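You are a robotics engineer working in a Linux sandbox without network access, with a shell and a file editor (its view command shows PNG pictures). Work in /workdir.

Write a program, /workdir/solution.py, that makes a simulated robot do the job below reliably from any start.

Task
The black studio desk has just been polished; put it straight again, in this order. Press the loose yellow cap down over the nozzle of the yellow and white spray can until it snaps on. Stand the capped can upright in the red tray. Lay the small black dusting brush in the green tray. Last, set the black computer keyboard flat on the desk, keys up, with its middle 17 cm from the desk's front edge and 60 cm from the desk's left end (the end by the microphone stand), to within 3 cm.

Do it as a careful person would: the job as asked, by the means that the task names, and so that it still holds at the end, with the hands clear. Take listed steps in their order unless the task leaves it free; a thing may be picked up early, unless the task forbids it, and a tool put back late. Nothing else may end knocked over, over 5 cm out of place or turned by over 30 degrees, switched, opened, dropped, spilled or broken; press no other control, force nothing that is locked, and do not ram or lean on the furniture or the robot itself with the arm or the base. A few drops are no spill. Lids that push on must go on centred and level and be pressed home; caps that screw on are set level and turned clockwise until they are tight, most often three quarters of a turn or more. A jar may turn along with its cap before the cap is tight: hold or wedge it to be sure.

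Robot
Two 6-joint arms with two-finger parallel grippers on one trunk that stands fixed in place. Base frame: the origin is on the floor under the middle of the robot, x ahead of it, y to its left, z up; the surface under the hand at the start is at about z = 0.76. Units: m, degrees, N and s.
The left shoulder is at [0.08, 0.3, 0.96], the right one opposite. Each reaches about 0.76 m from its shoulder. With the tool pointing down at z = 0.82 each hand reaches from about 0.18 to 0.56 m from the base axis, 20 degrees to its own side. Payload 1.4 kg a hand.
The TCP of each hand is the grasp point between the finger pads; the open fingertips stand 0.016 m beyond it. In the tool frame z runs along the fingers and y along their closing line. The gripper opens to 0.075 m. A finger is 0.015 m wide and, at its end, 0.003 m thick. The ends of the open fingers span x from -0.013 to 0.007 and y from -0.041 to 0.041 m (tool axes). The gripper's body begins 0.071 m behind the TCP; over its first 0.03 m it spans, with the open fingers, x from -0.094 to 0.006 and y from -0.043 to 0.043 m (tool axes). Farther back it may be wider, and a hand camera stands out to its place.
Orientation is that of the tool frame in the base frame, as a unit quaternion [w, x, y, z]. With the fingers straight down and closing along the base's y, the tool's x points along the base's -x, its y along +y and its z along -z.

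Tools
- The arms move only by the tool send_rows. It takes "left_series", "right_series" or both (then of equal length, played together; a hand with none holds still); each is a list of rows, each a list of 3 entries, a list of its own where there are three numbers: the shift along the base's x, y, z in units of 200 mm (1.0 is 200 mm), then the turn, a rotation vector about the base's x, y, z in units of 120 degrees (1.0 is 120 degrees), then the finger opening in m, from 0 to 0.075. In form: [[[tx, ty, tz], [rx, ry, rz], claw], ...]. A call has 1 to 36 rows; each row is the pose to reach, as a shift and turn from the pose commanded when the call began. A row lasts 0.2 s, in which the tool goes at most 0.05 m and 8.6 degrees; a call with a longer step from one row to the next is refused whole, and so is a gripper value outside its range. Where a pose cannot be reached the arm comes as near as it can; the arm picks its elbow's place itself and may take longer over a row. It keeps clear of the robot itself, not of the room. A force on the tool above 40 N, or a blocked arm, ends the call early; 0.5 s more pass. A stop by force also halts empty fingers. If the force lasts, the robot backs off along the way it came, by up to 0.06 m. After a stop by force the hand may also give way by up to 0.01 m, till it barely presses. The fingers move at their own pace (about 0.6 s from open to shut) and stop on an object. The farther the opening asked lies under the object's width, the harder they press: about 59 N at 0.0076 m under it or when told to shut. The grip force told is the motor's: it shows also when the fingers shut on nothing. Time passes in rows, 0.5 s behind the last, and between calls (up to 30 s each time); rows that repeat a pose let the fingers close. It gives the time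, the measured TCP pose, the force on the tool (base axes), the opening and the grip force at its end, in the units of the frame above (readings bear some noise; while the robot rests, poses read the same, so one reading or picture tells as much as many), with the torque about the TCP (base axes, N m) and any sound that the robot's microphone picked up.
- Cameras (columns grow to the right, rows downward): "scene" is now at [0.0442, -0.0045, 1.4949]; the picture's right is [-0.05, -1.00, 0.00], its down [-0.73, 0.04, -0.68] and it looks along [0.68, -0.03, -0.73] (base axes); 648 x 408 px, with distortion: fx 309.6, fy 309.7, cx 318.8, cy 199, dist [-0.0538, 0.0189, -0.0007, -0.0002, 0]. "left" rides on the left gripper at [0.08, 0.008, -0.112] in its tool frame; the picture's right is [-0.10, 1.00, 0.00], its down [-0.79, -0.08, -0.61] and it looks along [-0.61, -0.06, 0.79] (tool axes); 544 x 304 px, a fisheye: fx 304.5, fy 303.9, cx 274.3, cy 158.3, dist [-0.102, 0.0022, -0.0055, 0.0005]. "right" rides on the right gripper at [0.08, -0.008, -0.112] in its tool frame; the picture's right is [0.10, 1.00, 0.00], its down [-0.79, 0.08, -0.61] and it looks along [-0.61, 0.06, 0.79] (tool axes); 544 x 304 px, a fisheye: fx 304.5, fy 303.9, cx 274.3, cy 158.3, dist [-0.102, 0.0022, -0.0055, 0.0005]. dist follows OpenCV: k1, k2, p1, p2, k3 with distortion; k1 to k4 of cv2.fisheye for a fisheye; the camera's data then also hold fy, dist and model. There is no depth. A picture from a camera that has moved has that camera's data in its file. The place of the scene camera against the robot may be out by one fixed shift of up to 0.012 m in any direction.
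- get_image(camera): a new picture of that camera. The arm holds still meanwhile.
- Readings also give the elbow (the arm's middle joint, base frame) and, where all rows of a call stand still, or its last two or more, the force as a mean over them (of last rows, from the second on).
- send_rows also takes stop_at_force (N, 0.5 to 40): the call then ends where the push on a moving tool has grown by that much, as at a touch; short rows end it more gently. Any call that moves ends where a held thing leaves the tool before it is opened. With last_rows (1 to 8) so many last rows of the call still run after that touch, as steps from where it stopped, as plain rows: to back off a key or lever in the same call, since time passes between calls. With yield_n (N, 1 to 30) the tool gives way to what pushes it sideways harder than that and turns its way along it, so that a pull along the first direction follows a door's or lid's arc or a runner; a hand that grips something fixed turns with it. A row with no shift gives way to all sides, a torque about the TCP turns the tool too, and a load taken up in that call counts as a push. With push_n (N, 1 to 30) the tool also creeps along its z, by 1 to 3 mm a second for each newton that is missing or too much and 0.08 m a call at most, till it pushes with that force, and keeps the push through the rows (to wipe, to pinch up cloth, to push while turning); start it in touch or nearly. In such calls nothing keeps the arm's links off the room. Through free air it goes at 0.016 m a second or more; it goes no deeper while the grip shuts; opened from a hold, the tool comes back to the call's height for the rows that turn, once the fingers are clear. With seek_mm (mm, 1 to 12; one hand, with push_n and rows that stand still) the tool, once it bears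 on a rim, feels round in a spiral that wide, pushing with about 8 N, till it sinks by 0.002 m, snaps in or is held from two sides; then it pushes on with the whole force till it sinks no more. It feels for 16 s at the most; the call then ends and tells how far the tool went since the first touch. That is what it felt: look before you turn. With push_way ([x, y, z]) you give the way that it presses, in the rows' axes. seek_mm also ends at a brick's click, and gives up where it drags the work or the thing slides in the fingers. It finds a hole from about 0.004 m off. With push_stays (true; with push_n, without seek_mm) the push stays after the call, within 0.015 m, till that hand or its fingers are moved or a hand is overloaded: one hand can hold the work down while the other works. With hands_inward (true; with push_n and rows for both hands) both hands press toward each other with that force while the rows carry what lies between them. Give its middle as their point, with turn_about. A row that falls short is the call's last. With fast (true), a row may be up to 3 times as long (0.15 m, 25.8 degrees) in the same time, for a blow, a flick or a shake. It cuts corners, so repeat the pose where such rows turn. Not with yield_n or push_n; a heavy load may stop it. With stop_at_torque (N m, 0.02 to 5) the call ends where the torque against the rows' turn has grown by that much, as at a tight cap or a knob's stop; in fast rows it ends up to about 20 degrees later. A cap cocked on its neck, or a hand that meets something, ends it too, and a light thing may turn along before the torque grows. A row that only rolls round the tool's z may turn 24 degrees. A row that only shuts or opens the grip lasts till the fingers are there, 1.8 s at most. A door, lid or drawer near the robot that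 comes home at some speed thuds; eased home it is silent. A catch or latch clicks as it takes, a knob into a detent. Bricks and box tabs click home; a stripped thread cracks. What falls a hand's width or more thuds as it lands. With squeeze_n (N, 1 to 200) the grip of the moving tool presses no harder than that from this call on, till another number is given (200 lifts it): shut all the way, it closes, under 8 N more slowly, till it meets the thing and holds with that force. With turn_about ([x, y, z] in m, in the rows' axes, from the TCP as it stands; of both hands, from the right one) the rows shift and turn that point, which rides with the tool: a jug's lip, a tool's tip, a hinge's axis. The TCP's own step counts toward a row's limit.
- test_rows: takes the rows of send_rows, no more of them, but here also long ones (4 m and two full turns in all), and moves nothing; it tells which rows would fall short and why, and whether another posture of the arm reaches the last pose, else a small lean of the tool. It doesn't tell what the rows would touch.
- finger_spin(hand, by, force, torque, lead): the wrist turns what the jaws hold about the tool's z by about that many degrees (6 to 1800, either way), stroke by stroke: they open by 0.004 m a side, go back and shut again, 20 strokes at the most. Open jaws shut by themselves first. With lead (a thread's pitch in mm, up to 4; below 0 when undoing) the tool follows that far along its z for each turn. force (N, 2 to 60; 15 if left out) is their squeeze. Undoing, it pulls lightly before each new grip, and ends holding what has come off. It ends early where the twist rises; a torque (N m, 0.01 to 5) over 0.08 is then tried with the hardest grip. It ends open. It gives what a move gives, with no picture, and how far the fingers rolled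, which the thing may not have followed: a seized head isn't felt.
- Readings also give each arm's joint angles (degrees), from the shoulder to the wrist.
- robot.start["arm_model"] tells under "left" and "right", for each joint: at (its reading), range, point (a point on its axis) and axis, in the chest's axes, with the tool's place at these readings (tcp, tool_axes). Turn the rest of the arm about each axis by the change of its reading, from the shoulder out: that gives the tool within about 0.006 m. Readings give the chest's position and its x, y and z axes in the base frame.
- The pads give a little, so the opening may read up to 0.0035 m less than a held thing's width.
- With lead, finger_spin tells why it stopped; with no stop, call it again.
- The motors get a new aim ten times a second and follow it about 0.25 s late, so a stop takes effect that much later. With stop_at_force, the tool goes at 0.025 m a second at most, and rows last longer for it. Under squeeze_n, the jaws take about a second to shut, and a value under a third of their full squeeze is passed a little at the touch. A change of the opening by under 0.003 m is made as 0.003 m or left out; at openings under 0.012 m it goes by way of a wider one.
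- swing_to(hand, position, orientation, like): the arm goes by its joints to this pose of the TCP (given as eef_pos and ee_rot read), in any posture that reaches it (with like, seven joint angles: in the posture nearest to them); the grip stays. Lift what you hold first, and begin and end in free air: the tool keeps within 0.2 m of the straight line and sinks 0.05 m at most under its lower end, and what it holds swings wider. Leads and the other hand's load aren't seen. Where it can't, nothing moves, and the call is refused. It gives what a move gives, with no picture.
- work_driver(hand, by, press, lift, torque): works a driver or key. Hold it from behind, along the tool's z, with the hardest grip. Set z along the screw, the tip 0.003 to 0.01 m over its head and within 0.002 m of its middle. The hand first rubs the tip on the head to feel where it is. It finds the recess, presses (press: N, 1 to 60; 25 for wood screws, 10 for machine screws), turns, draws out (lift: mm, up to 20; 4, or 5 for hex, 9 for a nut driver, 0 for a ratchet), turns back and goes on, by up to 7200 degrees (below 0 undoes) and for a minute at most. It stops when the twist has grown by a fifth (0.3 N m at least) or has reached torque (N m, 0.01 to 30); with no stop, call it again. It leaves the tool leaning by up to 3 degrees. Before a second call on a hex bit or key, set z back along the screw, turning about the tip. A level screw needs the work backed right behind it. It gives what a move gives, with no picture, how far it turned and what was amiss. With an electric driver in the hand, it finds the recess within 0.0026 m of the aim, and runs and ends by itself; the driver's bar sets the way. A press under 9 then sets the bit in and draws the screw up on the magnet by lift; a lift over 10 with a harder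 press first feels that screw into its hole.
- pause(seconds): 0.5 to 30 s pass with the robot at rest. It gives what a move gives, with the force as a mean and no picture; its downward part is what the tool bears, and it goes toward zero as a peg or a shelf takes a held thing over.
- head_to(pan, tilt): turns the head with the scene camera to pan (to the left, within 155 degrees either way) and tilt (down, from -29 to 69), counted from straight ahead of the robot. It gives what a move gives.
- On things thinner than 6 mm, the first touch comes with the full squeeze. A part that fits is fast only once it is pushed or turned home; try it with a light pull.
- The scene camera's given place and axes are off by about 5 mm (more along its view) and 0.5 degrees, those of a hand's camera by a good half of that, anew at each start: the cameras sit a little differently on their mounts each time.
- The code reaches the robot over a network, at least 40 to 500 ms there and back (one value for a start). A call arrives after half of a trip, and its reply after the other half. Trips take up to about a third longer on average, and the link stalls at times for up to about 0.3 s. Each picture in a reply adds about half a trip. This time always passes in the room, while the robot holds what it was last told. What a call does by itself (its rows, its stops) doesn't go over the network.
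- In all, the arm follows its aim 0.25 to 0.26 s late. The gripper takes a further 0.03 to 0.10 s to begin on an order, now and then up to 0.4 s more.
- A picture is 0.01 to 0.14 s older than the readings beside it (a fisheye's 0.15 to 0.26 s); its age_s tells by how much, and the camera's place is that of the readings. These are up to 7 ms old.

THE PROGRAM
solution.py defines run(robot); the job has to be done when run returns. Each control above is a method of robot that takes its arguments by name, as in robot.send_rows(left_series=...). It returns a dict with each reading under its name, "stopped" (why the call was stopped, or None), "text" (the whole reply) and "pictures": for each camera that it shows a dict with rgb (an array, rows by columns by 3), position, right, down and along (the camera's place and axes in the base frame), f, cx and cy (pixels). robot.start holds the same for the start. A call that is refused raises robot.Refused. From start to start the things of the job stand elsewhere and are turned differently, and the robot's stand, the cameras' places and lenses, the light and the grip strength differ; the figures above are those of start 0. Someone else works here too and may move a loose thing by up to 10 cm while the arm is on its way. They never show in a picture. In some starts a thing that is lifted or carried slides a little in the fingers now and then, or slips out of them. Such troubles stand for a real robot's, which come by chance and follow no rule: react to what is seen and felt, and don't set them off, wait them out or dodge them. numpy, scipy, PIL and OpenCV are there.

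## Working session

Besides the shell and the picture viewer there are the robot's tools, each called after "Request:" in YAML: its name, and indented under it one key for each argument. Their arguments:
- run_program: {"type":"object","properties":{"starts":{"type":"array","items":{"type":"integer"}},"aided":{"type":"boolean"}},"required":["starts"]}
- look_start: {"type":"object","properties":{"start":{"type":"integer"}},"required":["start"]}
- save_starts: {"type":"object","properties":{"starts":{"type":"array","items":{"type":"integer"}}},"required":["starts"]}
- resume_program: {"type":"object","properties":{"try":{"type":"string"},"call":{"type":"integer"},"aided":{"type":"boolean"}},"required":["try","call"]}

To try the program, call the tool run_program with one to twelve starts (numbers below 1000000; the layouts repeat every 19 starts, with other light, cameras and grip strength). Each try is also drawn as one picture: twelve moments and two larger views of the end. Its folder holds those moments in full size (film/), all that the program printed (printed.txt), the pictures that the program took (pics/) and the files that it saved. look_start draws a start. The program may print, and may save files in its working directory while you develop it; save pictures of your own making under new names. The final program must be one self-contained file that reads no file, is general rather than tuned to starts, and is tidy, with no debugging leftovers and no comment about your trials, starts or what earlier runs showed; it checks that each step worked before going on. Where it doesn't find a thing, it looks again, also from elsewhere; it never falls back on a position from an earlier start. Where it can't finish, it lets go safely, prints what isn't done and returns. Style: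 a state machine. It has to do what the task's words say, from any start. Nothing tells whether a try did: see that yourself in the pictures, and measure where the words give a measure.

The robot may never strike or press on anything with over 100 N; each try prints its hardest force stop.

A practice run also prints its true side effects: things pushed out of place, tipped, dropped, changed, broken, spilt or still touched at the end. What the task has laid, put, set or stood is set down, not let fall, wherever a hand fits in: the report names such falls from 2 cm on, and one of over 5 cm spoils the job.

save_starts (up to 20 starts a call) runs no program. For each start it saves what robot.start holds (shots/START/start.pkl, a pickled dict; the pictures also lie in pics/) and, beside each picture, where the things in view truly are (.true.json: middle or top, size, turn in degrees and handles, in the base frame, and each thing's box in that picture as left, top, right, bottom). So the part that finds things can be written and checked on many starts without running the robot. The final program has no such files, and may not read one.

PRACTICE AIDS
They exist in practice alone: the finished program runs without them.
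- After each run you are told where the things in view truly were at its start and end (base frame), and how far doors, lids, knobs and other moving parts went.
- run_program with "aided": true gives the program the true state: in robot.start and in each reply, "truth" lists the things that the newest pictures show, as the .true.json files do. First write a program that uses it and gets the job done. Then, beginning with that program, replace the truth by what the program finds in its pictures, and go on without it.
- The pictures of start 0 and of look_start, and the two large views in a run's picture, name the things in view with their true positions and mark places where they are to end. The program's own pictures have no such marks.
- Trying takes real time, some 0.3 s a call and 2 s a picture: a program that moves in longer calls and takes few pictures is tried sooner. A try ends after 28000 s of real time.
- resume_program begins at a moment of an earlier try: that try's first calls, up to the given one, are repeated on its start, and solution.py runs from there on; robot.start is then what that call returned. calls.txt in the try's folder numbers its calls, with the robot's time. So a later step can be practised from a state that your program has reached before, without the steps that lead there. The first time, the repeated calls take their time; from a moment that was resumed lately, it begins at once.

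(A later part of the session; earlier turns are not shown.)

```bash
cd /workdir/dev; cat p7_arm.py p5_body.py p6_room.py
```

```text
# ---------------------------------------------------------------- the robot

STIFFNESS = np.array([80.0, 80.0, 80.0, 10.0, 10.0, 10.0])  # of the joints, N m per radian
FRICTION = np.array([0.1, 0.48, 0.33, 0.2, 0.14, 0.15])  # degrees by which the joints trail, as a first guess
MOST_DRIFT = np.array([1.5, 3.0, 3.0, 3.0, 2.0, 2.0])  # degrees that may be made up for in free air
OPEN = 0.075


class Link:
    """The robot's controls and its newest readings."""

    def __init__(self, robot):
        self.robot = robot
        self.readings = robot.start
        self.heard_snap = False

    def call(self, control, **arguments):
        try:
            reply = getattr(self.robot, control)(**arguments)
        except self.robot.Refused as refusal:
            raise Trouble(f"{control} was refused: {refusal}") from refusal
        if "left_eef_pos" in reply:
            self.readings = reply
        self.heard_snap |= any(row.startswith("heard") and "snap" in row for row in reply["text"].splitlines())
        return reply

    def picture(self, camera):
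        return self.call("get_image", camera=camera)["pictures"][camera]


class Arm:
    """One arm. Poses are true ones: `error` leads from the tool as read to the tool as seen.
    The joints are soft, so commands lead the wanted angles by `drift`, by the friction in each
    joint's `way`, and by what it takes to exert `force`."""

    def __init__(self, link, side):
        start = link.readings
        self.link, self.side = link, side
        self.kinematics = Kinematics(start["arm_model"][side], np.array(start["chest position"]))
        self.base = self.kinematics.points[0] * [1, 1, 0]
        self.mount = self.reading.inv() @ lens_pose(start["pictures"][side])
        self.error, self.usual_error = Pose(), None
        self.command = self.aim = self.reading
        self.claw = OPEN
        self.drift, self.way, self.force = np.zeros(6), np.zeros(6), np.zeros(3)
        self.friction = FRICTION.copy()

    def read(self, name):
        return self.link.readings[f"{self.side}_{name}"]

    @property
    def reading(self):
        w, x, y, z = self.read("ee_rot")
        return Pose(self.read("eef_pos"), Rotation.from_quat([x, y, z, w]).as_matrix())

    @property
    def pose(self):
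        return self.reading @ self.error

    @property
    def joints(self):
        return np.array(self.read("joint angles"))[self.kinematics.keep]

    @property
    def width(self):
        return self.read("grip_width")

    def solve(self, pose, near=None):
        return self.kinematics.inverse(pose @ self.error.inv(), near)

    def slack(self, pose):
        return self.kinematics.slack(pose @ self.error.inv())

    def raised(self, pose, z, drawn_in=0.0):
        """The pose at no less than this height, drawn toward the arm's base till it is in reach."""
        pose, inward = pose.shifted(max(z - pose.p[2], 0.0) * UP), -level(self.bearing(pose.p))
        spare = max(np.hypot(*(pose.p - self.base)[:2]) - 0.26, 0.0)
        for shift in np.arange(min(drawn_in, spare), spare, 0.015):
            if self.slack(pose.shifted(shift * inward)) > 2:
                return pose.shifted(shift * inward)
        return pose.shifted(spare * inward)

    def polar(self, bearing, radius, z, pitch=0.0):
        return Pose(self.base + radius * level(bearing) + z * UP, tool_axes(bearing, pitch))

    def bearing(self, point):
        return heading(point - self.base)

    def sweep(self, start, goal, step=7.0):
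        """Poses on the way between two poses that is straight in the joints; None if there is none."""
        a, b = self.solve(start), self.solve(goal)
        if a is None or b is None:
            return None
        count = int(np.abs(b - a).max() / step) + 1
        return [self.kinematics.forward(q)[0] @ self.error for q in np.linspace(a, b, count + 1)[1:-1]] + [goal]

    def give(self, jacobian, force):
        """The angles by which the joints give while the tool exerts this force."""
        return np.degrees(jacobian[:3].T @ force / STIFFNESS)

    def commands(self, poses, force):
        """What to command so that the tool passes the poses while its force changes to `force`."""
        q, commands = self.joints, []
        for pose, exerted in zip(poses, np.linspace(self.force, force, len(poses) + 1)[1:]):
            wanted = self.solve(pose, q)
            if wanted is None:
                raise Trouble(f"the {self.side} arm cannot reach")
            self.way = np.where(np.abs(wanted - q) > 0.07, np.sign(wanted - q), self.way)
            q = wanted
            tool, _, jacobian = self.kinematics.forward(q)
            lead = self.drift + self.way * self.friction + self.give(jacobian, exerted)
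            commands.append((pose @ self.error.inv()).nudged(self.kinematics.forward(q + lead)[0].minus(tool)))
        return commands

    def rows(self, commands):
        rows, spin = [], np.zeros(3)
        for command in commands:
            shift, nearest = np.split(command.minus(self.command), 2)
            other_way = nearest - 2 * np.pi * unit(nearest)
            spin = other_way if np.linalg.norm(other_way - spin) < np.linalg.norm(nearest - spin) else nearest
            rows.append([(shift / 0.2).tolist(), (np.degrees(spin) / 120).tolist(), self.claw])
        return {self.side + "_series": rows}

    def can_follow(self, poses):
        """Asks the robot, which knows its own body, whether the poses are in reach."""
        poses = poses[::-(len(poses) // 36 + 1)][::-1]
        try:
            reply = self.link.call("test_rows", **self.rows([pose @ self.error.inv() for pose in poses]))
        except Trouble:
            return False
        return "fall short" not in reply["text"]

    def send(self, commands, **options):
        """Plays commands, in steps that a row can take."""
        steps = []
        for command in commands:
            steps += line(steps[-1] if steps else self.command, command, 0.048, 8.3)
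        for first in range(0, len(steps), 36):
            batch = steps[first:first + 36]
            reply = self.link.call("send_rows", **self.rows(batch), **options)
            self.command = batch[-1]
            if reply["stopped"] or "out of reach" in reply["text"]:
                self.command, self.aim, self.drift, self.force = self.reading, self.pose, np.zeros(6), np.zeros(3)
                raise Trouble(f"the {self.side} arm stopped: {reply['stopped'] or 'out of reach'}")

    def follow(self, poses, force=None, free=True):
        """Moves through the poses. In free air, what is missed at the end is made up for from then on."""
        force = self.force if force is None else np.array(force, float)
        way, joints = self.way, self.joints
        commands = self.commands(poses, force)
        self.aim, self.force = poses[-1], force
        self.send(commands + commands[-1:])
        if free:
            short = self.in_joints(self.missed)
            turned_back = (way * self.way < 0) & (np.abs(self.joints - joints).max() < 5)
            friction = np.clip(self.friction + 0.4 * short * self.way * turned_back, 0.5 * FRICTION, 1.7 * FRICTION)
            self.drift = np.clip(self.drift + 0.9 * short - (friction - self.friction) * self.way, -MOST_DRIFT, MOST_DRIFT)
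            self.friction = friction

    @property
    def missed(self):
        return self.aim.minus(self.pose)

    def in_joints(self, delta):
        jacobian = self.kinematics.forward(self.joints)[2]
        return np.degrees(np.linalg.solve(jacobian.T @ jacobian + 1e-5 * np.eye(6), jacobian.T @ delta))

    def move(self, goal, step=0.025, **how):
        self.follow(line(self.aim, goal, step), **how)

    def settle(self, goal, within=0.0015, step=0.02, force=None):
        """Moves to the goal in free air, and on until the readings show it there."""
        for _ in range(5):
            self.move(goal, step, force=force)
            if np.linalg.norm(self.missed * [1, 1, 0.6, 0.1, 0.1, 0.1]) < within:
                return
        if np.linalg.norm(self.missed[:3]) > 0.006:
            raise Trouble(f"the {self.side} hand is held up")

    def bear_on(self, way):
        """In touch with something: returns the force along `way` that would undo the present lag,
        and makes up for the part of the miss that this force does not explain."""
        jacobian = self.kinematics.forward(self.joints)[2]
        per_newton = jacobian @ np.radians(self.give(jacobian, way))
        lacking = (self.missed[:3] @ way) / (per_newton[:3] @ way)
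        self.drift = self.drift + 0.6 * self.in_joints(self.missed - lacking * per_newton)
        return lacking

    def grip(self, opening, rows=5, **options):
        self.claw = opening
        self.send([self.command] * rows, **options)

    def view(self):
        """A picture of the hand's camera, placed by what is known of the hand's error."""
        view = View(self.link.picture(self.side), self.mount)
        view.pose = view.told @ self.error
        view.prior = view.told @ (self.usual_error or Pose())
        view.spread = spread(0.004, 0.003, 1.2, 1.2) if self.usual_error else spread(0.005, 0.005, 4.0, 4.0)
        for solid in finger_solids(self.width) + [PALM]:
            view.paint_hull(view.free, view.pose.apply(solid), 0, 6)
        return view

    def learn(self, view):
        error = view.told.inv() @ view.pose
        self.aim, self.error = self.aim @ self.error.inv() @ error, error
        usual = self.usual_error or error
        self.usual_error = usual.nudged(0.25 * error.minus(usual))

    def solids(self):
        return ([self.pose.apply(solid) for solid in hand_solids(self.width)]
                + link_solids(self.kinematics.forward(self.joints)[1]))


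class Head:
    """The scene camera. For each direction, `errors` lead from its pose as told to its pose as fitted."""

    def __init__(self, link, arms):
        self.link, self.arms = link, arms
        self.errors, self.direction = {}, None

    def view(self, direction):
        if direction != self.direction:
            self.link.call("head_to", pan=direction[0], tilt=direction[1])
            self.direction = direction
        view = View(self.link.picture("scene"))
        view.pose = view.prior = view.told @ self.errors.get(direction, Pose())
        view.spread = spread(0.002, 0.002, 0.15, 0.15) if direction in self.errors else spread(0.012, 0.008, 0.7, 0.6)
        for arm in self.arms:
            for solid in arm.solids():
                view.paint_hull(view.free, solid, 0, 3)
        return view

    def learn(self, view):
        self.errors[self.direction] = view.told.inv() @ view.pose


def line(start, goal, step=0.025, turn_step=6.0):
    """Poses on the straight way from the start, which is left out, to the goal."""
    delta = goal.minus(start)
    count = int(max(np.linalg.norm(delta[:3]) / step, np.degrees(np.linalg.norm(delta[3:])) / turn_step)) + 1
    return [start.nudged(delta * k / count) for k in range(1, count + 1)]


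# ---------------------------------------------------------------- the robot's own shape

FINGER = [(0.016, -0.013, 0.003), (-0.012, -0.026, 0.008), (-0.031, -0.046, 0.014),
          (-0.050, -0.094, 0.023), (-0.071, -0.094, 0.025)]  # sections: z, least x, thickness
PALM = block((-0.094, 0.009), (-0.045, 0.045), (-0.101, -0.061))
WRIST = block((-0.075, -0.013), (-0.031, 0.031), (-0.21, -0.101))
WRIST_MOTOR = block((-0.135, -0.075), (-0.031, 0.031), (-0.21, -0.145))
WRIST_HINGE = block((-0.08, -0.008), (-0.045, 0.045), (-0.28, -0.21))
BRACKET = block((-0.013, 0.07), (-0.014, 0.014), (-0.136, -0.118))
HAND_CAMERA = block((0.066, 0.102), (-0.024, 0.024), (-0.138, -0.1))


def finger_solids(opening):
    sections = [block((x, 0.007), (opening / 2, opening / 2 + thick), (z,)) for z, x, thick in FINGER]
    return [np.vstack(pair) * [1, side, 1] for side in (-1, 1) for pair in zip(sections, sections[1:])]


def hand_solids(opening):
    return finger_solids(opening) + [PALM, WRIST, WRIST_MOTOR, WRIST_HINGE, BRACKET, HAND_CAMERA]


@functools.lru_cache(maxsize=None)
def hand_skin(opening):
    return np.vstack([skin(solid) for solid in hand_solids(opening)])


def link_solids(joints):
    """Hulls round an arm's links, from the places of its joints."""
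    ball = lathe([(0.035, -0.055), (0.065, 0.0), (0.035, 0.055)], 8)
    lifted = [0.6 * joints[2] + 0.4 * joints[3] + 0.045 * UP + ball]
    return ([np.vstack([a + ball, b + ball]) for a, b in zip(joints[:2], joints[1:3])]
            + [np.vstack([joints[2] + ball, joints[3] + 0.75 * ball] + lifted),
               np.vstack([joints[3] + 0.7 * ball, joints[4] + 0.7 * ball])])


# ---------------------------------------------------------------- what is known of the room

EQUIPMENT = [Shape(block((0.39, 0.9), (-2.0, 0.3), (0, 0.8))),  # in the desk's frame: the shelf,
             Shape(block((0.22, 0.9), (-2.0, -1.35), (0, 0.21))),  # the instruments on the right,
             Shape(block((-0.1, 0.9), (0.03, 0.5), (-0.7, 0.8)))]  # the microphone stand
STAND = Shape(block((-0.3, 0.158), (-0.43, 0.43), (0, 0.857)))  # what the robot keeps free round its stand


class Trouble(Exception):
    """A step did not go as it should."""


class Room:
    """The desk and the job's things, by name, where the pictures last showed them."""

    def __init__(self):
        self.things = {}

    def __getitem__(self, name):
        if name not in self.things:
            raise Trouble(f"the {name} is not to be seen")
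        return self.things[name]

    def __contains__(self, name):
        return name in self.things

    @property
    def small(self):
        return [name for name in self.things if name not in ("desk", "keyboard")]

    def find(self, name, shape, views, middle, reach, turn_range=90.0):
        """Searches the pictures, less the other things, for an upright shape within reach and
        turn_range of the pose `middle`. What is not found is forgotten."""
        self.things.pop(name, None)
        yaws, matches = middle.yaw + np.arange(-turn_range, turn_range, shape.yaw_step), []
        beside_trays = shape.is_black and middle.p[2] < DESK_Z + Tray.floor / 2
        for view in views:
            mask = view.free.copy()
            for other in self.things.values():
                for part in other.shape.parts if beside_trays or not isinstance(other.shape, Tray) else ():
                    view.paint_hull(mask, other.pose.apply(part), 0, 1)
            matches.append(search(view, shape, mask, middle.p, reach, yaws))
        best = max(matches, key=lambda match: match.merit)
        if best.merit >= shape.sure:
            self.things[name] = Thing(shape, best.pose)
        return name in self

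    def line_up(self, view):
        """Brings a hand's picture of unknown error roughly onto the coloured things."""
        coloured = [Thing(thing.shape, thing.pose) for thing in self.things.values() if not thing.shape.is_black]
        fit([view], coloured, reaches=(0.045, 0.032, 0.022, 0.015, 0.01, 0.006))

    def refine(self, views, names, held=None, loose=0.0015):
        """Fits the cameras and the named things to the pictures."""
        for name in names:
            thing = self[name]
            yaw = 0.0 if thing.shape.is_round else min(4.0, np.degrees(0.7 * loose / thing.shape.reach))
            thing.prior, thing.seen = thing.pose, {}
            thing.spread = spread(*thing.shape.play, yaw) if name == held else spread(loose, 0.0, 0.0, yaw)
        fit(views, [self[name] for name in names], [thing for name, thing in self.things.items() if name not in names])

    def shows(self, name, views):
        """Whether the pictures of the last fit show the thing where it is thought to be."""
        thing = self[name]
        return any(thing.in_sight(view) > 0.25 and thing.support(view) > (0.7 if thing.shape.is_black else 0.6)
                   for view in views)

    def lacks(self, name, views):
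        """Whether they show its place plainly, and empty."""
        thing = self[name]
        return not self.shows(name, views) and any(thing.in_sight(view) > 0.8 and thing.support(view) < 0.4
                                                   for view in views)

    def clearance(self, points, ignore=()):
        """How far the points keep from the job's things, the desk's equipment and the robot's stand."""
        nearest = STAND.distance(points).min()
        for name, thing in self.things.items():
            for shape in () if name in ignore else EQUIPMENT if name == "desk" else [thing.shape]:
                nearest = min(nearest, shape.distance(thing.pose.local(points)).min())
        return float(nearest)
```

```bash
cd /workdir/dev; cat p1_geom.py p4_find.py
```

```text
import collections
import contextlib
import functools
import itertools

import cv2
import numpy as np
from scipy.spatial.transform import Rotation

DESK_Z = 0.76
UP = np.array([0.0, 0.0, 1.0])


# ---------------------------------------------------------------- geometry

def unit(v):
    v = np.asarray(v, float)
    return v / (np.linalg.norm(v, axis=-1, keepdims=True) + 1e-12)


def turn(vector):
    """Rotation matrix of a rotation vector in radians."""
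    return cv2.Rodrigues(np.asarray(vector, float))[0]


def turn_vector(matrix):
    return Rotation.from_matrix(matrix).as_rotvec()


def about_z(degrees):
    return turn(UP * np.radians(degrees))


def turn_onto(a, b):
    """Shortest rotation that takes direction a to direction b."""
    a, b = unit(a), unit(b)
    axis = np.cross(a, b)
    return turn(unit(axis) * np.arctan2(np.linalg.norm(axis), a @ b))


def wrap(degrees, period=360.0):
    return (degrees + period / 2) % period - period / 2


def heading(v):
    return float(np.degrees(np.arctan2(v[1], v[0])))


def level(degrees):
    """Horizontal unit vector with this heading."""
    return about_z(degrees)[:, 0]


def tool_axes(yaw, pitch=0.0):
    """Fingers down, then swung up by pitch toward the heading yaw."""
    return about_z(yaw) @ turn([0.0, -np.radians(pitch), 0.0]) @ np.diag([-1.0, 1.0, -1.0])


class Pose:
    """A rigid placement: position p and axes R."""

    def __init__(self, p=(0, 0, 0), R=None):
        self.p = np.array(p, float)
        self.R = np.eye(3) if R is None else np.array(R, float)

    def __matmul__(self, other):
        return Pose(self.p + self.R @ other.p, self.R @ other.R)

    def inv(self):
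        return Pose(-self.R.T @ self.p, self.R.T)

    def apply(self, points):
        return np.asarray(points, float) @ self.R.T + self.p

    def local(self, points):
        return (np.asarray(points, float) - self.p) @ self.R

    def shifted(self, by):
        return Pose(self.p + by, self.R)

    def nudged(self, delta):
        """Shifted by delta[:3] and turned by delta[3:] about its own origin, in base axes."""
        return Pose(self.p + delta[:3], turn(delta[3:]) @ self.R)

    def minus(self, other):
        return np.r_[self.p - other.p, turn_vector(self.R @ other.R.T)]

    @property
    def yaw(self):
        return heading(self.R[:, 0])

    @property
    def tilt(self):
        return float(np.degrees(np.arccos(np.clip(self.R[2, 2], -1, 1))))


def on_desk(x, y, yaw=0.0):
    return Pose([x, y, DESK_Z], about_z(yaw))


def block(x, y, z):
    """Corners of the box with these coordinate ranges."""
    return np.array([[a, b, c] for a in x for b in y for c in z], float)


def skin(corners, spacing=0.012):
    """Points all over the faces of a solid with a box's eight corners."""
    corners = corners.reshape(2, 2, 2, 3)
    counts = [int(np.linalg.norm(np.diff(corners, axis=k), axis=-1).max() / spacing) + 2 for k in range(3)]
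    a, b, c = [np.linspace([1, 0], [0, 1], n) for n in counts]
    outer = np.ones(counts, bool)
    outer[1:-1, 1:-1, 1:-1] = False
    return np.einsum("ia,jb,kc,abcd->ijkd", a, b, c, corners)[outer]


def lathe(profile, count=48):
    """Surface points of a solid of revolution, from (radius, height) pairs."""
    angle = np.linspace(0, 2 * np.pi, count, endpoint=False)
    return np.concatenate([np.c_[r * np.cos(angle), r * np.sin(angle), np.full(count, z)]
                           for r, z in profile])


class Kinematics:
    """One arm's joints, from the model that the robot tells at its start."""

    def __init__(self, model, chest):
        keep = np.linalg.norm(model["axis"], axis=1) > 0.5
        self.keep = keep
        self.rest = np.array(model["at"])[keep]
        self.range = np.array(model["range"])[keep]
        self.points = np.array(model["point"])[keep] + chest
        self.axes = unit(np.array(model["axis"])[keep])
        self.tool = Pose(np.array(model["tcp"]) + chest,
                         Rotation.from_matrix(np.array(model["tool_axes"]).T).as_matrix())

    def forward(self, q):
        """The tool's pose, the joints' places and the Jacobian."""
        link, points, axes = Pose(), [], []
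        for point, axis, angle in zip(self.points, self.axes, np.radians(q - self.rest)):
            points.append(link.apply(point))
            axes.append(link.R @ axis)
            R = turn(axis * angle)
            link = link @ Pose(point - R @ point, R)
        tool, points, axes = link @ self.tool, np.array(points), np.array(axes)
        return tool, points, np.vstack([np.cross(axes, tool.p - points).T, axes.T])

    def inverse(self, goal, q=None):
        """Joint angles that reach the pose, or None."""
        q = self.rest.copy() if q is None else np.array(q, float)
        weight = np.array([1, 1, 1, 0.2, 0.2, 0.2])
        for _ in range(40):
            tool, _, jacobian = self.forward(q)
            error = goal.minus(tool) * weight
            if np.linalg.norm(error) < 5e-4:
                return q
            jacobian = jacobian * weight[:, None]
            step = np.degrees(np.linalg.solve(jacobian.T @ jacobian + 1e-4 * np.eye(6), jacobian.T @ error))
            q = np.clip(q + step * min(1.0, 25 / (np.abs(step).max() + 1e-9)), *self.range.T)
        return None

    def slack(self, goal):
        """Degrees that the tightest joint has left at the pose; negative if out of reach."""
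        q = self.inverse(goal)
        if q is None:
            return -1.0
        return float(min((q - self.range[:, 0]).min(), (self.range[:, 1] - q).min(), (q[2] - 12) / 2, 168 - q[2]))


# ---------------------------------------------------------------- searching a picture

class Match:
    """How like a shape the picture is at a pose (0 to 1), and what share of it is in sight."""

    def __init__(self, pose, likeness, in_sight):
        self.pose, self.likeness, self.in_sight = pose, float(likeness), float(in_sight)
        self.merit = self.likeness * min(1.0, 0.6 + self.in_sight)


def search(view, shape, mask, middle, reach, yaws):
    """The best match among upright poses within reach (along x and y) of the middle."""
    reach = np.broadcast_to(reach, 2)
    tiles = np.ceil(reach / max(0.09, np.ptp(shape.solid[:, 1]))).astype(int)
    x, y = [(np.arange(n) * 2 + 1 - n) * r / n for n, r in zip(tiles, reach)]
    return max((search_tile(view, shape, mask, middle + offset, reach / tiles, yaws) for offset in lattice(x, y, 0)),
               key=lambda match: match.merit)


def search_tile(view, shape, mask, middle, reach, yaws):
    step, eye = shape.step, view.lens.p - middle
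    nx, ny = np.ceil(reach / step).astype(int)
    rim = int((shape.reach + 0.03) / step)
    ground = np.stack(np.meshgrid(np.arange(-nx - rim, nx + rim + 1), np.arange(-ny - rim, ny + rim + 1), [0],
                                  indexing="ij"), -1)[:, :, 0] * step + middle
    plans = {}

    def read(layer, point):
        """The layer, and whether it is in sight, where this point lies at each of the poses."""
        key = (layer, round(point[2], 4))
        if key not in plans:
            pixels = view.project(ground + point[2] * UP)
            plans[key] = sample(view.layer(layer), pixels), (sample(mask, pixels) > 0.99).astype(np.float32)
        i, j = np.round(point[:2] / step).astype(int) + rim
        return [plan[i:i + 2 * nx + 1, j:j + 2 * ny + 1] for plan in plans[key]]

    best = (-1.0, None)
    for yaw in [heading(eye)] if shape.is_round else yaws:
        axes, likeness, in_sight = about_z(yaw), 1.0, 0.0
        marks = shape.marks_from(eye @ axes)
        for mark in marks:
            total = seen = 0.0
            for k, point in enumerate(mark.points @ axes.T):
                value, clear = read(mark.layer, point)
                if mark.against is not None:
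                    other, also = read(mark.layer, axes @ mark.against[k])
                    value, clear = value - other, clear * also
                total = total + clear * np.clip((value - mark.none) / (mark.full - mark.none), 0, 1)
                seen = seen + clear
            doubt = 0.25 * (len(mark.points) - seen)
            likeness = likeness * (0.03 + 0.97 * (total + 0.7 * doubt) / (seen + doubt))
            in_sight = in_sight + seen / len(mark.points) / len(marks)
        likeness = likeness ** (1 / len(marks))
        merit = cv2.GaussianBlur(likeness * np.minimum(1, 0.6 + in_sight), (0, 0), 0.6)
        i, j = np.unravel_index(merit.argmax(), merit.shape)
        if merit[i, j] > best[0]:
            best = (merit[i, j], Match(Pose(ground[i + rim, j + rim], axes), likeness[i, j], in_sight[i, j]))
    return best[1]
```

```bash
cd /workdir/dev; cat p2_vision.py p3_shapes.py
```

```text
# ---------------------------------------------------------------- pictures

class Movable:
    """Something whose pose a fit may change: near `prior`, within `spread` (m and radians)."""

    def __init__(self, pose, spread):
        self.pose = self.prior = pose
        self.spread = np.array(spread, float)


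def spread(xy, z, tilt, yaw):
    return np.r_[xy, xy, z, np.radians([tilt, tilt, yaw])]


FIXED = np.zeros(6)


def lens_pose(picture):
    axes = np.array([picture["right"], picture["down"], picture["along"]], float).T
    return Pose(picture["position"], Rotation.from_matrix(axes).as_matrix())


class View(Movable):
    """A picture. Its pose is that of the camera's carrier, on which the lens sits at `mount`;
    `told` is where the robot reads that carrier, and `free` is where the picture is of use."""

    def __init__(self, picture, mount=Pose()):
        self.mount = mount
        self.told = lens_pose(picture) @ mount.inv()
        super().__init__(self.told, FIXED)
        self.K = np.array([[picture["f"], 0, picture["cx"]],
                           [0, picture.get("fy", picture["f"]), picture["cy"]], [0, 0, 1.0]])
        self.dist = np.array(picture["dist"], float)
        self.fisheye = picture["model"] == "fisheye"
        self.rgb = np.asarray(picture["rgb"])[..., :3].astype(np.float32)
        self.free = np.zeros(self.rgb.shape[:2], np.float32)
        self.free[2:-2, 2:-2] = 1
        if self.fisheye:
            v, u = np.indices(self.free.shape)
            self.free[np.hypot(u - picture["cx"], v - picture["cy"]) > 0.88 * picture["f"]] = 0
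        self.layers = {}

    @property
    def lens(self):
        return self.pose @ self.mount

    def project(self, points):
        c, d = self.lens.local(points), self.dist
        if self.fisheye:
            r = np.hypot(c[..., 0], c[..., 1]) + 1e-12
            t = np.minimum(np.arctan2(r, c[..., 2]), 1.35)
            t2 = t * t
            k = t * (1 + t2 * (d[0] + t2 * (d[1] + t2 * (d[2] + t2 * d[3])))) / r
            x, y = c[..., 0] * k, c[..., 1] * k
        else:
            depth = np.maximum(c[..., 2], np.hypot(c[..., 0], c[..., 1]) / 1.9 + 1e-9)
            a, b = c[..., 0] / depth, c[..., 1] / depth
            r2 = a * a + b * b
            k = 1 + r2 * (d[0] + r2 * (d[1] + r2 * d[4]))
            x = a * k + 2 * d[2] * a * b + d[3] * (r2 + 2 * a * a)
            y = b * k + d[2] * (r2 + 2 * b * b) + 2 * d[3] * a * b
        return np.stack([self.K[0, 0] * x + self.K[0, 2], self.K[1, 1] * y + self.K[1, 2]], -1)

    def rays(self, pixels):
        pixels = np.asarray(pixels, float).reshape(-1, 1, 2)
        undistort = cv2.fisheye.undistortPoints if self.fisheye else cv2.undistortPoints
        flat = undistort(pixels, self.K, self.dist).reshape(-1, 2)
        return unit(np.c_[flat, np.ones(len(flat))]) @ self.lens.R.T

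    def at_height(self, pixels, z):
        rays, eye = self.rays(pixels), self.lens.p
        return eye + rays * ((z - eye[2]) / np.minimum(rays[:, 2], -1e-3))[:, None]

    def layer(self, name):
        """A one-channel picture in which things of one colour are bright."""
        if name not in self.layers:
            self.layers[name] = np.ascontiguousarray(LAYERS[name](*np.moveaxis(self.rgb, -1, 0)), np.float32)
        return self.layers[name]

    def paint_hull(self, mask, points, value, margin):
        """Fills the outline of a convex solid, widened by margin pixels."""
        ring = hull_points(points, self.lens.p)
        if ring is None:
            return
        ring = np.concatenate(np.linspace(ring, np.roll(ring, -1, 0), 6, axis=1))
        outline = [np.round(self.project(ring)).astype(np.int32)]
        cv2.fillPoly(mask, outline, value)
        if margin:
            cv2.polylines(mask, outline, True, value, 2 * margin)


def ratio(a, b):
    return 255 * a / (b + 25)


def shade(r, g, b):
    """Brightness on a scale on which equal contrasts are equal steps."""
    return 60 * np.log(0.3 * r + 0.59 * g + 0.11 * b + 8)


def colourful(r, g, b):
    most = np.maximum(np.maximum(r, g), b)
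    return ratio(most - np.minimum(np.minimum(r, g), b), most)


def busy(r, g, b):
    picture = shade(r, g, b)
    return cv2.GaussianBlur(np.abs(picture - cv2.GaussianBlur(picture, (0, 0), 1.5)), (0, 0), 2)


def rough(r, g, b):
    picture = cv2.GaussianBlur(shade(r, g, b), (0, 0), 0.8)
    return np.hypot(*np.gradient(picture))


def yellow(r, g, b):
    return np.maximum(np.minimum(r, 1.25 * g) * 0.3 + np.minimum(g, r) * 0.7 - b, 0)


LAYERS = {
    "shade": shade,
    "any": lambda r, g, b: cv2.GaussianBlur(35 * np.log(np.dstack([r, g, b]) + 8), (0, 0), 1.0),
    "colourful": colourful,
    "busy": busy,
    "rough": rough,
    "plain": lambda r, g, b: shade(r, g, b) - 1.5 * np.maximum(colourful(r, g, b) - 60, 0),
    "white": lambda r, g, b: np.minimum(np.minimum(r, g), b),
    "pale": lambda r, g, b: np.minimum(r, g),
    "yellow": yellow,
    "tufts": lambda r, g, b: cv2.morphologyEx(yellow(r, g, b), cv2.MORPH_CLOSE, np.ones((1, 9))),
    "yellowish": lambda r, g, b: ratio(np.maximum(np.minimum(r, g) - b, 0), np.maximum(r, g)),
    "red": lambda r, g, b: ratio(np.maximum(r - np.maximum(g, b), 0), r + 25),
    "green": lambda r, g, b: ratio(np.maximum(g - 0.75 * r - 0.25 * b, 0), g + 25),
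}


def sample(image, pixels):
    """Bilinear values of an image at an array of pixel positions; 0 outside it."""
    flat = np.ascontiguousarray(pixels, np.float32).reshape(-1, 2)
    count = len(flat)
    flat = np.concatenate([flat, np.zeros((-count % 1024, 2), np.float32)]).reshape(-1, 1024, 2)
    values = cv2.remap(image, flat, None, cv2.INTER_LINEAR) if count else np.zeros((0, 1024) + image.shape[2:])
    return values.reshape((-1,) + image.shape[2:])[:count].reshape(pixels.shape[:-1] + image.shape[2:])


def hull_points(points, eye):
    """The points of a convex solid that form its outline as seen from eye, in order."""
    ahead = unit(points.mean(0) - eye)
    c = (points - eye) @ turn_onto(UP, ahead)
    if c[:, 2].min() < 1e-3:
        return None
    return points[cv2.convexHull((1000 * c[:, :2] / c[:, 2:]).astype(np.float32), returnPoints=False)[:, 0]]


# ---------------------------------------------------------------- edges and fitting

class Edge:
    """Points along an edge of a thing. In the named layer it is brighter, by `contrast` or more,
    on the side away from `outward`. It is not sought farther off than `reach`."""

    def __init__(self, points, tangents, outward, layer, contrast, weight=1.0, reach=0.06):
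        self.points = points
        self.tangents = np.broadcast_to(tangents, points.shape)
        self.outward = np.broadcast_to(outward, points.shape)
        self.layer, self.contrast, self.weight, self.reach = layer, contrast, weight, reach

    def only(self, keep):
        return Edge(self.points[keep], self.tangents[keep], self.outward[keep],
                    self.layer, self.contrast, self.weight, self.reach)

    def in_picture(self, view, pose):
        """The points in the base frame, their pixels and the outward normals there."""
        world = pose.apply(self.points)
        pixels = view.project(world)
        along = unit(view.project(world + 1e-4 * self.tangents @ pose.R.T) - pixels)
        normal = along[:, ::-1] * [1, -1]
        out = view.project(world + 1e-4 * self.outward @ pose.R.T) - pixels
        return world, pixels, normal * np.where((normal * out).sum(1) < 0, -1, 1)[:, None]


def line_edge(a, b, outward, *style, step=0.004, **more):
    a, b = np.array(a, float), np.array(b, float)
    count = max(2, int(np.linalg.norm(b - a) / step))
    return Edge(a + ((np.arange(count) + 0.5) / count)[:, None] * (b - a), unit(b - a), outward, *style, **more)


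def arc_edge(radius, z, eye, outward, *style, half=62, **more):
    """The part of a ring round the z axis that faces the eye."""
    angle = np.radians(heading(eye) + np.linspace(-half, half, 17))
    c, s = np.cos(angle), np.sin(angle)
    return Edge(np.c_[radius * c, radius * s, np.full_like(c, z)], np.c_[-s, c, 0 * c], outward, *style, **more)


def outline_edge(solid, eye, *style, count=80, **more):
    ring = hull_points(solid, eye)
    if ring is None:
        return Edge(np.zeros((0, 3)), UP, UP, *style, **more)
    ring = np.vstack([ring, ring[:1]])
    length = np.r_[0, np.cumsum(np.linalg.norm(np.diff(unit(ring - eye), axis=0), axis=1))]
    at = (np.arange(count) + 0.5) / count * length[-1]
    i = np.searchsorted(length, at) - 1
    part = (at - length[i]) / (length[i + 1] - length[i])
    points = ring[i] + part[:, None] * (ring[i + 1] - ring[i])
    return Edge(points, unit(ring[i + 1] - ring[i]), unit(points - solid.mean(0)), *style, **more)


class Thing(Movable):
    """A shape at a pose. After a fit, `seen` holds for each view the shares of its edges that
    were in sight and that lay on edges of the picture."""

    def __init__(self, shape, pose, spread=FIXED):
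        super().__init__(pose, spread)
        self.shape = shape
        self.seen = {}

    def support(self, view):
        return self.seen.get(view, (0.0, 0.0))[1]

    def in_sight(self, view):
        return self.seen.get(view, (0.0, 0.0))[0]


def sight_mask(view, thing, things):
    """Where in the picture neither the robot, nor a nearer thing, nor one of its colour hides this thing."""
    mask, eye = view.free.copy(), view.lens.p
    for other in things:
        if other is not thing and thing.pose.p[2] < other.pose.p[2] + 0.1:
            above = other.pose.p[2] > thing.pose.p[2] + 0.01 or other.shape.height > 3 * thing.shape.height
            margin = other.shape.reach + thing.shape.reach if above else 0.0
            alike = thing.shape.is_round and other.shape.is_round and abs(thing.pose.p[2] - other.pose.p[2]) < 0.1
            for part in other.shape.parts:
                part = other.pose.apply(part)
                nearer = np.hypot(*(part.mean(0) - eye)[:2]) < np.hypot(*(thing.pose.p - eye)[:2]) + min(margin, 0.1)
                if nearer or alike:
                    view.paint_hull(mask, part, 0, 2)
    return mask


def match_edge(view, pose, edge, mask, reach):
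    """Seeks each point's edge within reach pixels along its normal."""
    world, pixels, normal = edge.in_picture(view, pose)
    steps = np.arange(-reach - 1.5, reach + 1.75, 0.5)
    line = pixels[:, None] + steps[None, :, None] * normal[:, None]
    values, clear = sample(view.layer(edge.layer), line), sample(mask, line) > 0.99
    fall = values[:, :-4] - values[:, 4:]
    if fall.ndim > 2:
        fall = np.linalg.norm(fall, axis=2)
    clear = clear[:, :-4] & clear[:, 4:]
    peak = (fall[:, 1:-1] >= fall[:, :-2]) & (fall[:, 1:-1] > fall[:, 2:]) & clear[:, 1:-1]
    places = steps[3:-3]
    merit = peak * np.sqrt(np.maximum(fall[:, 1:-1], 0)) * np.exp(-0.5 * (places / (1.2 * reach)) ** 2)
    best, rows = merit.argmax(1), np.arange(len(world))
    before, top, after = fall[rows, best], fall[rows, best + 1], fall[rows, best + 2]
    offset = places[best] + 0.25 * (before - after) / np.minimum(before - 2 * top + after, -1e-6)
    visible = clear[:, clear.shape[1] // 2]
    found = visible & (merit[rows, best] > 0) & (top > edge.contrast)
    strength = np.clip(top / (2.5 * edge.contrast), 0, 1) * found
    return world, pixels, normal, np.where(found, offset, 0.0), strength, visible


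def edge_equations(view, thing, things, reach):
    """How a thing's edges miss the picture's, and how that changes as the thing or the view moves.
    Edges are sought within reach m."""
    mask, found, total, in_sight, on_edge = sight_mask(view, thing, things), [], 1e-9, 0, 0
    scale = view.K[0, 0] / np.linalg.norm(thing.pose.apply(thing.shape.high * UP) - view.lens.p)
    for edge in thing.shape.edges(thing.pose.local(view.lens.p)):
        if not len(edge.points):
            continue
        span = int(np.clip(round(min(reach, edge.reach) * scale), 2, 45))
        world, pixels, normal, offset, strength, visible = match_edge(view, thing.pose, edge, mask, span)
        total, in_sight = total + len(world), in_sight + visible.sum()
        on_edge += ((strength > 0) & (np.abs(offset) < max(1.25, 0.001 * scale))).sum()
        slope = ((view.project(world[:, None] + 1e-4 * np.eye(3)) - pixels[:, None]) * normal[:, None]).sum(2) / 1e-4
        found.append(np.c_[slope, np.cross(world - thing.pose.p, slope), -slope, np.cross(slope, world - view.pose.p),
                           offset, strength * edge.weight, np.full(len(world), span)])
    thing.seen[view] = (in_sight / total, on_edge / max(in_sight, 1))
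    return np.concatenate(found or [np.zeros((0, 15))])


def fit(views, things, scenery=(), reaches=(0.016, 0.011, 0.007, 0.004, 0.002, 0.001, 0.001)):
    """Moves the free poses of views and things until the things' edges lie on the pictures'.
    The scenery only hides them."""
    movers = list(views) + list(things)
    slot = {m: slice(6 * i, 6 * i + 6) for i, m in enumerate(movers)}
    spreads = np.concatenate([m.spread for m in movers])
    free = spreads > 0
    for reach in reaches:
        table = [np.zeros((0, len(spreads) + 3))]
        for view, thing in itertools.product(views, things):
            equations = edge_equations(view, thing, [*things, *scenery], reach)
            rows = np.zeros((len(equations), len(spreads) + 3))
            rows[:, slot[thing]], rows[:, slot[view]], rows[:, -3:] = np.split(equations, [6, 12], axis=1)
            table.append(rows)
        table = np.concatenate(table)
        rows, (offsets, weights, pixels) = table[:, :-3][:, free], table[:, -3:].T
        away = np.concatenate([m.pose.minus(m.prior) for m in movers])[free]
        stiffness, step = 1 / spreads[free] ** 2, np.zeros(free.sum())
        for width in (1.0, 0.5, 0.3, 0.25, 0.25):
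            w = weights / (0.7 + 0.25 * pixels) ** 2 / (1 + ((offsets - rows @ step) / (width * pixels)) ** 2) ** 1.5
            step = np.linalg.solve(rows.T @ (rows * w[:, None]) + np.diag(stiffness),
                                   rows.T @ (w * offsets) - stiffness * away)
        delta = np.zeros(len(spreads))
        delta[free] = step
        for m in movers:
            m.pose = m.pose.nudged(delta[slot[m]])


# ---------------------------------------------------------------- the things' shapes

def lattice(x, y, z):
    return block(np.atleast_1d(x), np.atleast_1d(y), np.atleast_1d(z))


class Mark:
    """Places on a thing where a layer reads `full` when the thing is there and `none` when it
    is not; with `across`, the layer's fall over that vector at each place."""

    def __init__(self, layer, none, full, points, across=None):
        self.layer, self.none, self.full = layer, none, full
        self.points = points if across is None else points - np.array(across) / 2
        self.against = None if across is None else points + np.array(across) / 2


class Shape:
    """A convex solid whose origin is the middle of its underside. It is searched for by its
    marks, in steps of `step` m and `yaw_step` degrees, and found where the likeness reaches
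    `sure`; a round shape is turned to face the eye along its x. Its edges then fix its pose."""
    is_round, is_black = False, False
    step, yaw_step, sure = 0.003, 10.0, 0.8
    play = (0.005, 0.005, 4.0)  # how far, between two looks, it may shift, sink and tilt in the fingers
    marks = ()

    def __init__(self, solid):
        self.solid = solid
        self.parts = [solid]
        self.skin = solid[::3] if self.is_round else skin(solid, max(0.012, np.ptp(solid) / 10))
        self.low, self.high = solid.min(0), solid.max(0)
        self.reach = np.hypot(*solid[:, :2].T).max()

    def marks_from(self, eye):
        return self.marks

    def distance(self, points):
        """How far points, in the shape's own frame, lie outside it."""
        beyond = np.maximum(self.low - points, points - self.high)
        if self.is_round:
            beyond = np.c_[np.hypot(*points[:, :2].T) - self.reach, beyond[:, 2]]
        return np.linalg.norm(np.maximum(beyond, 0), axis=1) + np.minimum(beyond.max(1), 0)


def sides(x, y, z):
    """Points on the four sides of a rectangle, as (points, outward direction) pairs."""
    along = lambda half: np.linspace(-0.8, 0.8, int(np.clip(half / 0.005, 3, 10))) * half
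    return ([(lattice(s * x, along(y), z), np.array([s, 0.0, 0.0])) for s in (-1, 1)]
            + [(lattice(along(x), s * y, z), np.array([0.0, s, 0.0])) for s in (-1, 1)])


def rectangle_edges(x, y, z, corner, *style, **more):
    edges = []
    for s in (-1, 1):
        edges.append(line_edge((s * x, corner - y, z), (s * x, y - corner, z), (s, 0, 0), *style, **more))
        edges.append(line_edge((corner - x, s * y, z), (x - corner, s * y, z), (0, s, 0), *style, **more))
    return edges


def yellow_outline(solid, eye):
    """The cap's outline, less its top where that is seen so flatly that it shines white."""
    outline, top = outline_edge(solid, eye, "yellow", 12), solid[:, 2].max()
    grazing = eye[2] - top < 0.55 * np.hypot(*eye[:2])
    return outline.only(outline.points[:, 2] < top - 0.006) if grazing else outline


class Cap(Shape):
    """Fingers that close along its y flatten it to `width`."""
    is_round = True
    radius, top_radius, height, corner = 0.0279, 0.0275, 0.0517, 0.0036

    def __init__(self, width=1.0):
        arc = np.radians([0, 30, 60, 90])
        rounding = np.c_[self.top_radius - self.corner * (1 - np.cos(arc)),
                         self.height - self.corner * (1 - np.sin(arc))]
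        super().__init__(lathe([(self.radius, 0.0), *rounding]) * [1, min(width / 2 / self.radius, 1), 1])
        r, h = self.radius, self.height
        rim = np.array([[0, r, h / 2], [0, -r, h / 2], [0, r, h / 4], [0, -r, h / 4], [r, 0, 0], [-r, 0, h]])
        self.marks = [Mark("yellowish", 45, 85, lathe([(0.017, h / 2)], 8)),
                      Mark("yellowish", 10, 50, rim, 0.5 * rim * [1, 1, 0])]

    def edges(self, eye):
        return [yellow_outline(self.solid, eye)]


class Can(Shape):
    is_round = True
    radius, foot, band, shoulder, seat, height = 0.0278, 0.0024, 0.1543, 0.1609, 0.1645, 0.195

    def __init__(self):
        self.body = lathe([(self.radius, self.foot), (self.radius, self.shoulder)])
        super().__init__(np.vstack([self.body, lathe([(0.023, 0.172), (0.016, 0.184), (0.008, self.height)])]))
        flanks = lattice(0, (-self.radius, self.radius), (0.08, 0.11, 0.14))
        front = np.array([self.radius * level(a) for a in (-35, 0, 35)])
        self.marks = [Mark("pale", 0, 30, flanks, 0.6 * flanks * [0, 1, 0]),
                      Mark("pale", 85, 125, np.vstack([front + 0.11 * UP, front + 0.14 * UP])),
                      Mark("yellowish", 5, 35, front + 0.1485 * UP, -0.018 * UP)]

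    def edges(self, eye):
        outline = outline_edge(self.body, eye, "pale", 10, count=120)
        return [outline.only(outline.points[:, 2] < self.shoulder - 0.002),
                arc_edge(self.radius, self.band, eye, UP, "white", 20, weight=2.0)]


class CappedCan(Shape):
    is_round = True
    radius, height = Can.radius, Can.seat + Cap.height

    def __init__(self):
        self.can, self.top = Can(), Cap().solid + Can.seat * UP
        super().__init__(np.vstack([self.can.body, self.top]))
        self.marks = self.can.marks + [Mark("yellowish", 45, 85, lathe([(0.017, Can.seat + 0.024)], 8))]

    def edges(self, eye):
        cap = yellow_outline(self.top, eye)
        return self.can.edges(eye) + [cap.only(cap.points[:, 2] > Can.seat + 0.003)]


class Tray(Shape):
    """Its x runs along its length; length and width are the inner ones."""
    step = 0.004
    wall, height, floor = 0.0045, 0.0256, 0.003

    def __init__(self, length, width, colour):
        self.length, self.width, self.colour = length, width, colour
        x, y = length / 2 + self.wall, width / 2 + self.wall
        super().__init__(block((-x, x), (-y, y), (0, self.height)))
        self.parts = ([block((s * x, s * length / 2), (-y, y), (0, self.height)) for s in (-1, 1)]
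                      + [block((-x, x), (s * y, s * width / 2), (0, self.height)) for s in (-1, 1)])
        inside = np.vstack([points for points, _ in sides(x - 0.008, y - 0.008, 0.012)])
        rim = sides(x + 0.002, y + 0.002, 0.012)
        self.marks = [Mark(colour, 25, 55, inside),
                      Mark(colour, 10, 45, np.vstack([p for p, _ in rim]),
                           np.vstack([0.028 * out + 0 * p for p, out in rim]))]

    def edges(self, eye):
        """The outline, less the foot of the long walls, where a label may be."""
        outline = outline_edge(self.solid, eye, self.colour, 10)
        return [outline.only((outline.points[:, 2] > 0.002) | (np.abs(outline.points[:, 1]) < self.width / 2))]

    def spare(self, points):
        """How far points, in the tray's own frame, keep inside its walls."""
        return float((np.array([self.length, self.width]) / 2 - np.abs(points[:, :2])).min())


class Brush(Shape):
    """Its x runs along its length; its even back is lighter than its flanks and its shadow."""
    is_black = True
    step, yaw_step = 0.002, 4.0
    length, width, height = 0.1, 0.028, 0.034
    back = (0.049, 0.013, height)
    play = (0.001, 0.0015, 1.5)

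    def __init__(self):
        x, y = self.length / 2, self.width / 2
        super().__init__(block((-x, x), (-y, y), (0, self.height)))
        ball = lathe([(0.003 * np.cos(a), 0.003 * np.sin(a)) for a in np.radians(np.arange(-90, 91, 30))], 12)
        inner = block((-0.047, 0.047), (-0.0098, 0.0098), (0.0195, 0.031))
        self.stock = np.vstack([corner + ball for corner in inner])
        spine = lattice(np.linspace(-0.038, 0.038, 7), 0, self.height)
        self.marks = [Mark("colourful", 85, 60, spine[::3]), Mark("shade", 310, 290, spine[::3]),
                      Mark("rough", 3.0, 1.5, spine)]

    def marks_from(self, eye):
        marks = list(self.marks)
        for points, out in sides(*self.back):
            contrast = (4, 26) if eye @ out > 0.25 * eye[2] else (0, 8)
            marks += [Mark("plain", *contrast, part, 0.006 * out) for part in np.array_split(points, 2 if out[1] else 1)]
        return marks

    def edges(self, eye):
        """Near by and end on, the tufts and the end above them; else, from above, the back."""
        if np.linalg.norm(eye) > 0.26 or abs(eye[0]) < abs(eye[1]) + 0.06:
            from_above = eye[2] > 0.8 * np.hypot(*eye[:2])
            return rectangle_edges(*self.back, 0.004, "plain", 3, step=0.003, reach=0.004) if from_above else []
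        end = np.array([np.sign(eye[0]), 0, 0])
        outline = outline_edge(self.stock, eye, "any", 2.5, count=70, reach=0.008)
        return [line_edge(0.0495 * end + (0, -0.008, 0.0325), 0.0495 * end + (0, 0.008, 0.0325), end, "shade", 4,
                          step=0.001, weight=1.5, reach=0.012),
                outline.only(outline.points @ end > 0.015)]


class Keyboard(Shape):
    """Its y runs along its length; `plate` is the height of its body, `height` that of its keys."""
    is_black = True
    step, yaw_step = 0.004, 2.0
    depth, length, plate, height = 0.142, 0.442, 0.016, 0.029

    def __init__(self):
        x, y = self.depth / 2, self.length / 2
        super().__init__(block((-x, x), (-y, y), (0, self.height)))
        keys = lattice((-0.04, 0, 0.04), np.linspace(-0.195, 0.195, 9), self.plate)
        self.marks = [Mark("busy", 2, 4.5, keys)]
        self.marks += [Mark("busy", 4.5, 2.5, lattice((-0.03, 0, 0.03), end * (y + 0.025), self.plate)) for end in (-1, 1)]
        self.marks += [Mark("shade", -4, 10, points, 0.012 * out) for points, out in sides(x, y, self.plate)]

    def edges(self, eye):
        return rectangle_edges(self.depth / 2, self.length / 2, self.plate, 0.01, "shade", 4, step=0.008, reach=0.011)


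class Desk(Shape):
    """Its origin is the top's front left corner: the top lies toward +x and -y."""
    is_black = True
    yaw_step, sure = 0.5, 0.7
    height = 0.0

    def __init__(self):
        super().__init__(block((0, 0.4), (-1.3, 0), (-0.02, 0)))
        self.parts = []
        end = lattice(np.linspace(0.02, 0.2, 10), 0, 0)
        self.marks = [Mark("shade", 0, 15, lattice(0, np.linspace(-1.2, -0.1, 30), 0), (-0.008, 0, 0)),
                      Mark("shade", 0, -25, end, (0, 0.016, 0)),
                      Mark("shade", 305, 280, lattice((0.05, 0.1, 0.15, 0.2), (-0.02, -0.04, -0.07, -0.1), 0))]

    def edges(self, eye):
        return [line_edge((0, -1.3, 0), (0, -0.05, 0), (-1, 0, 0), "shade", 6, step=0.015),
                line_edge((0.01, 0, 0), (0.22, 0, 0), (0, -1, 0), "shade", 12, step=0.008)]
```

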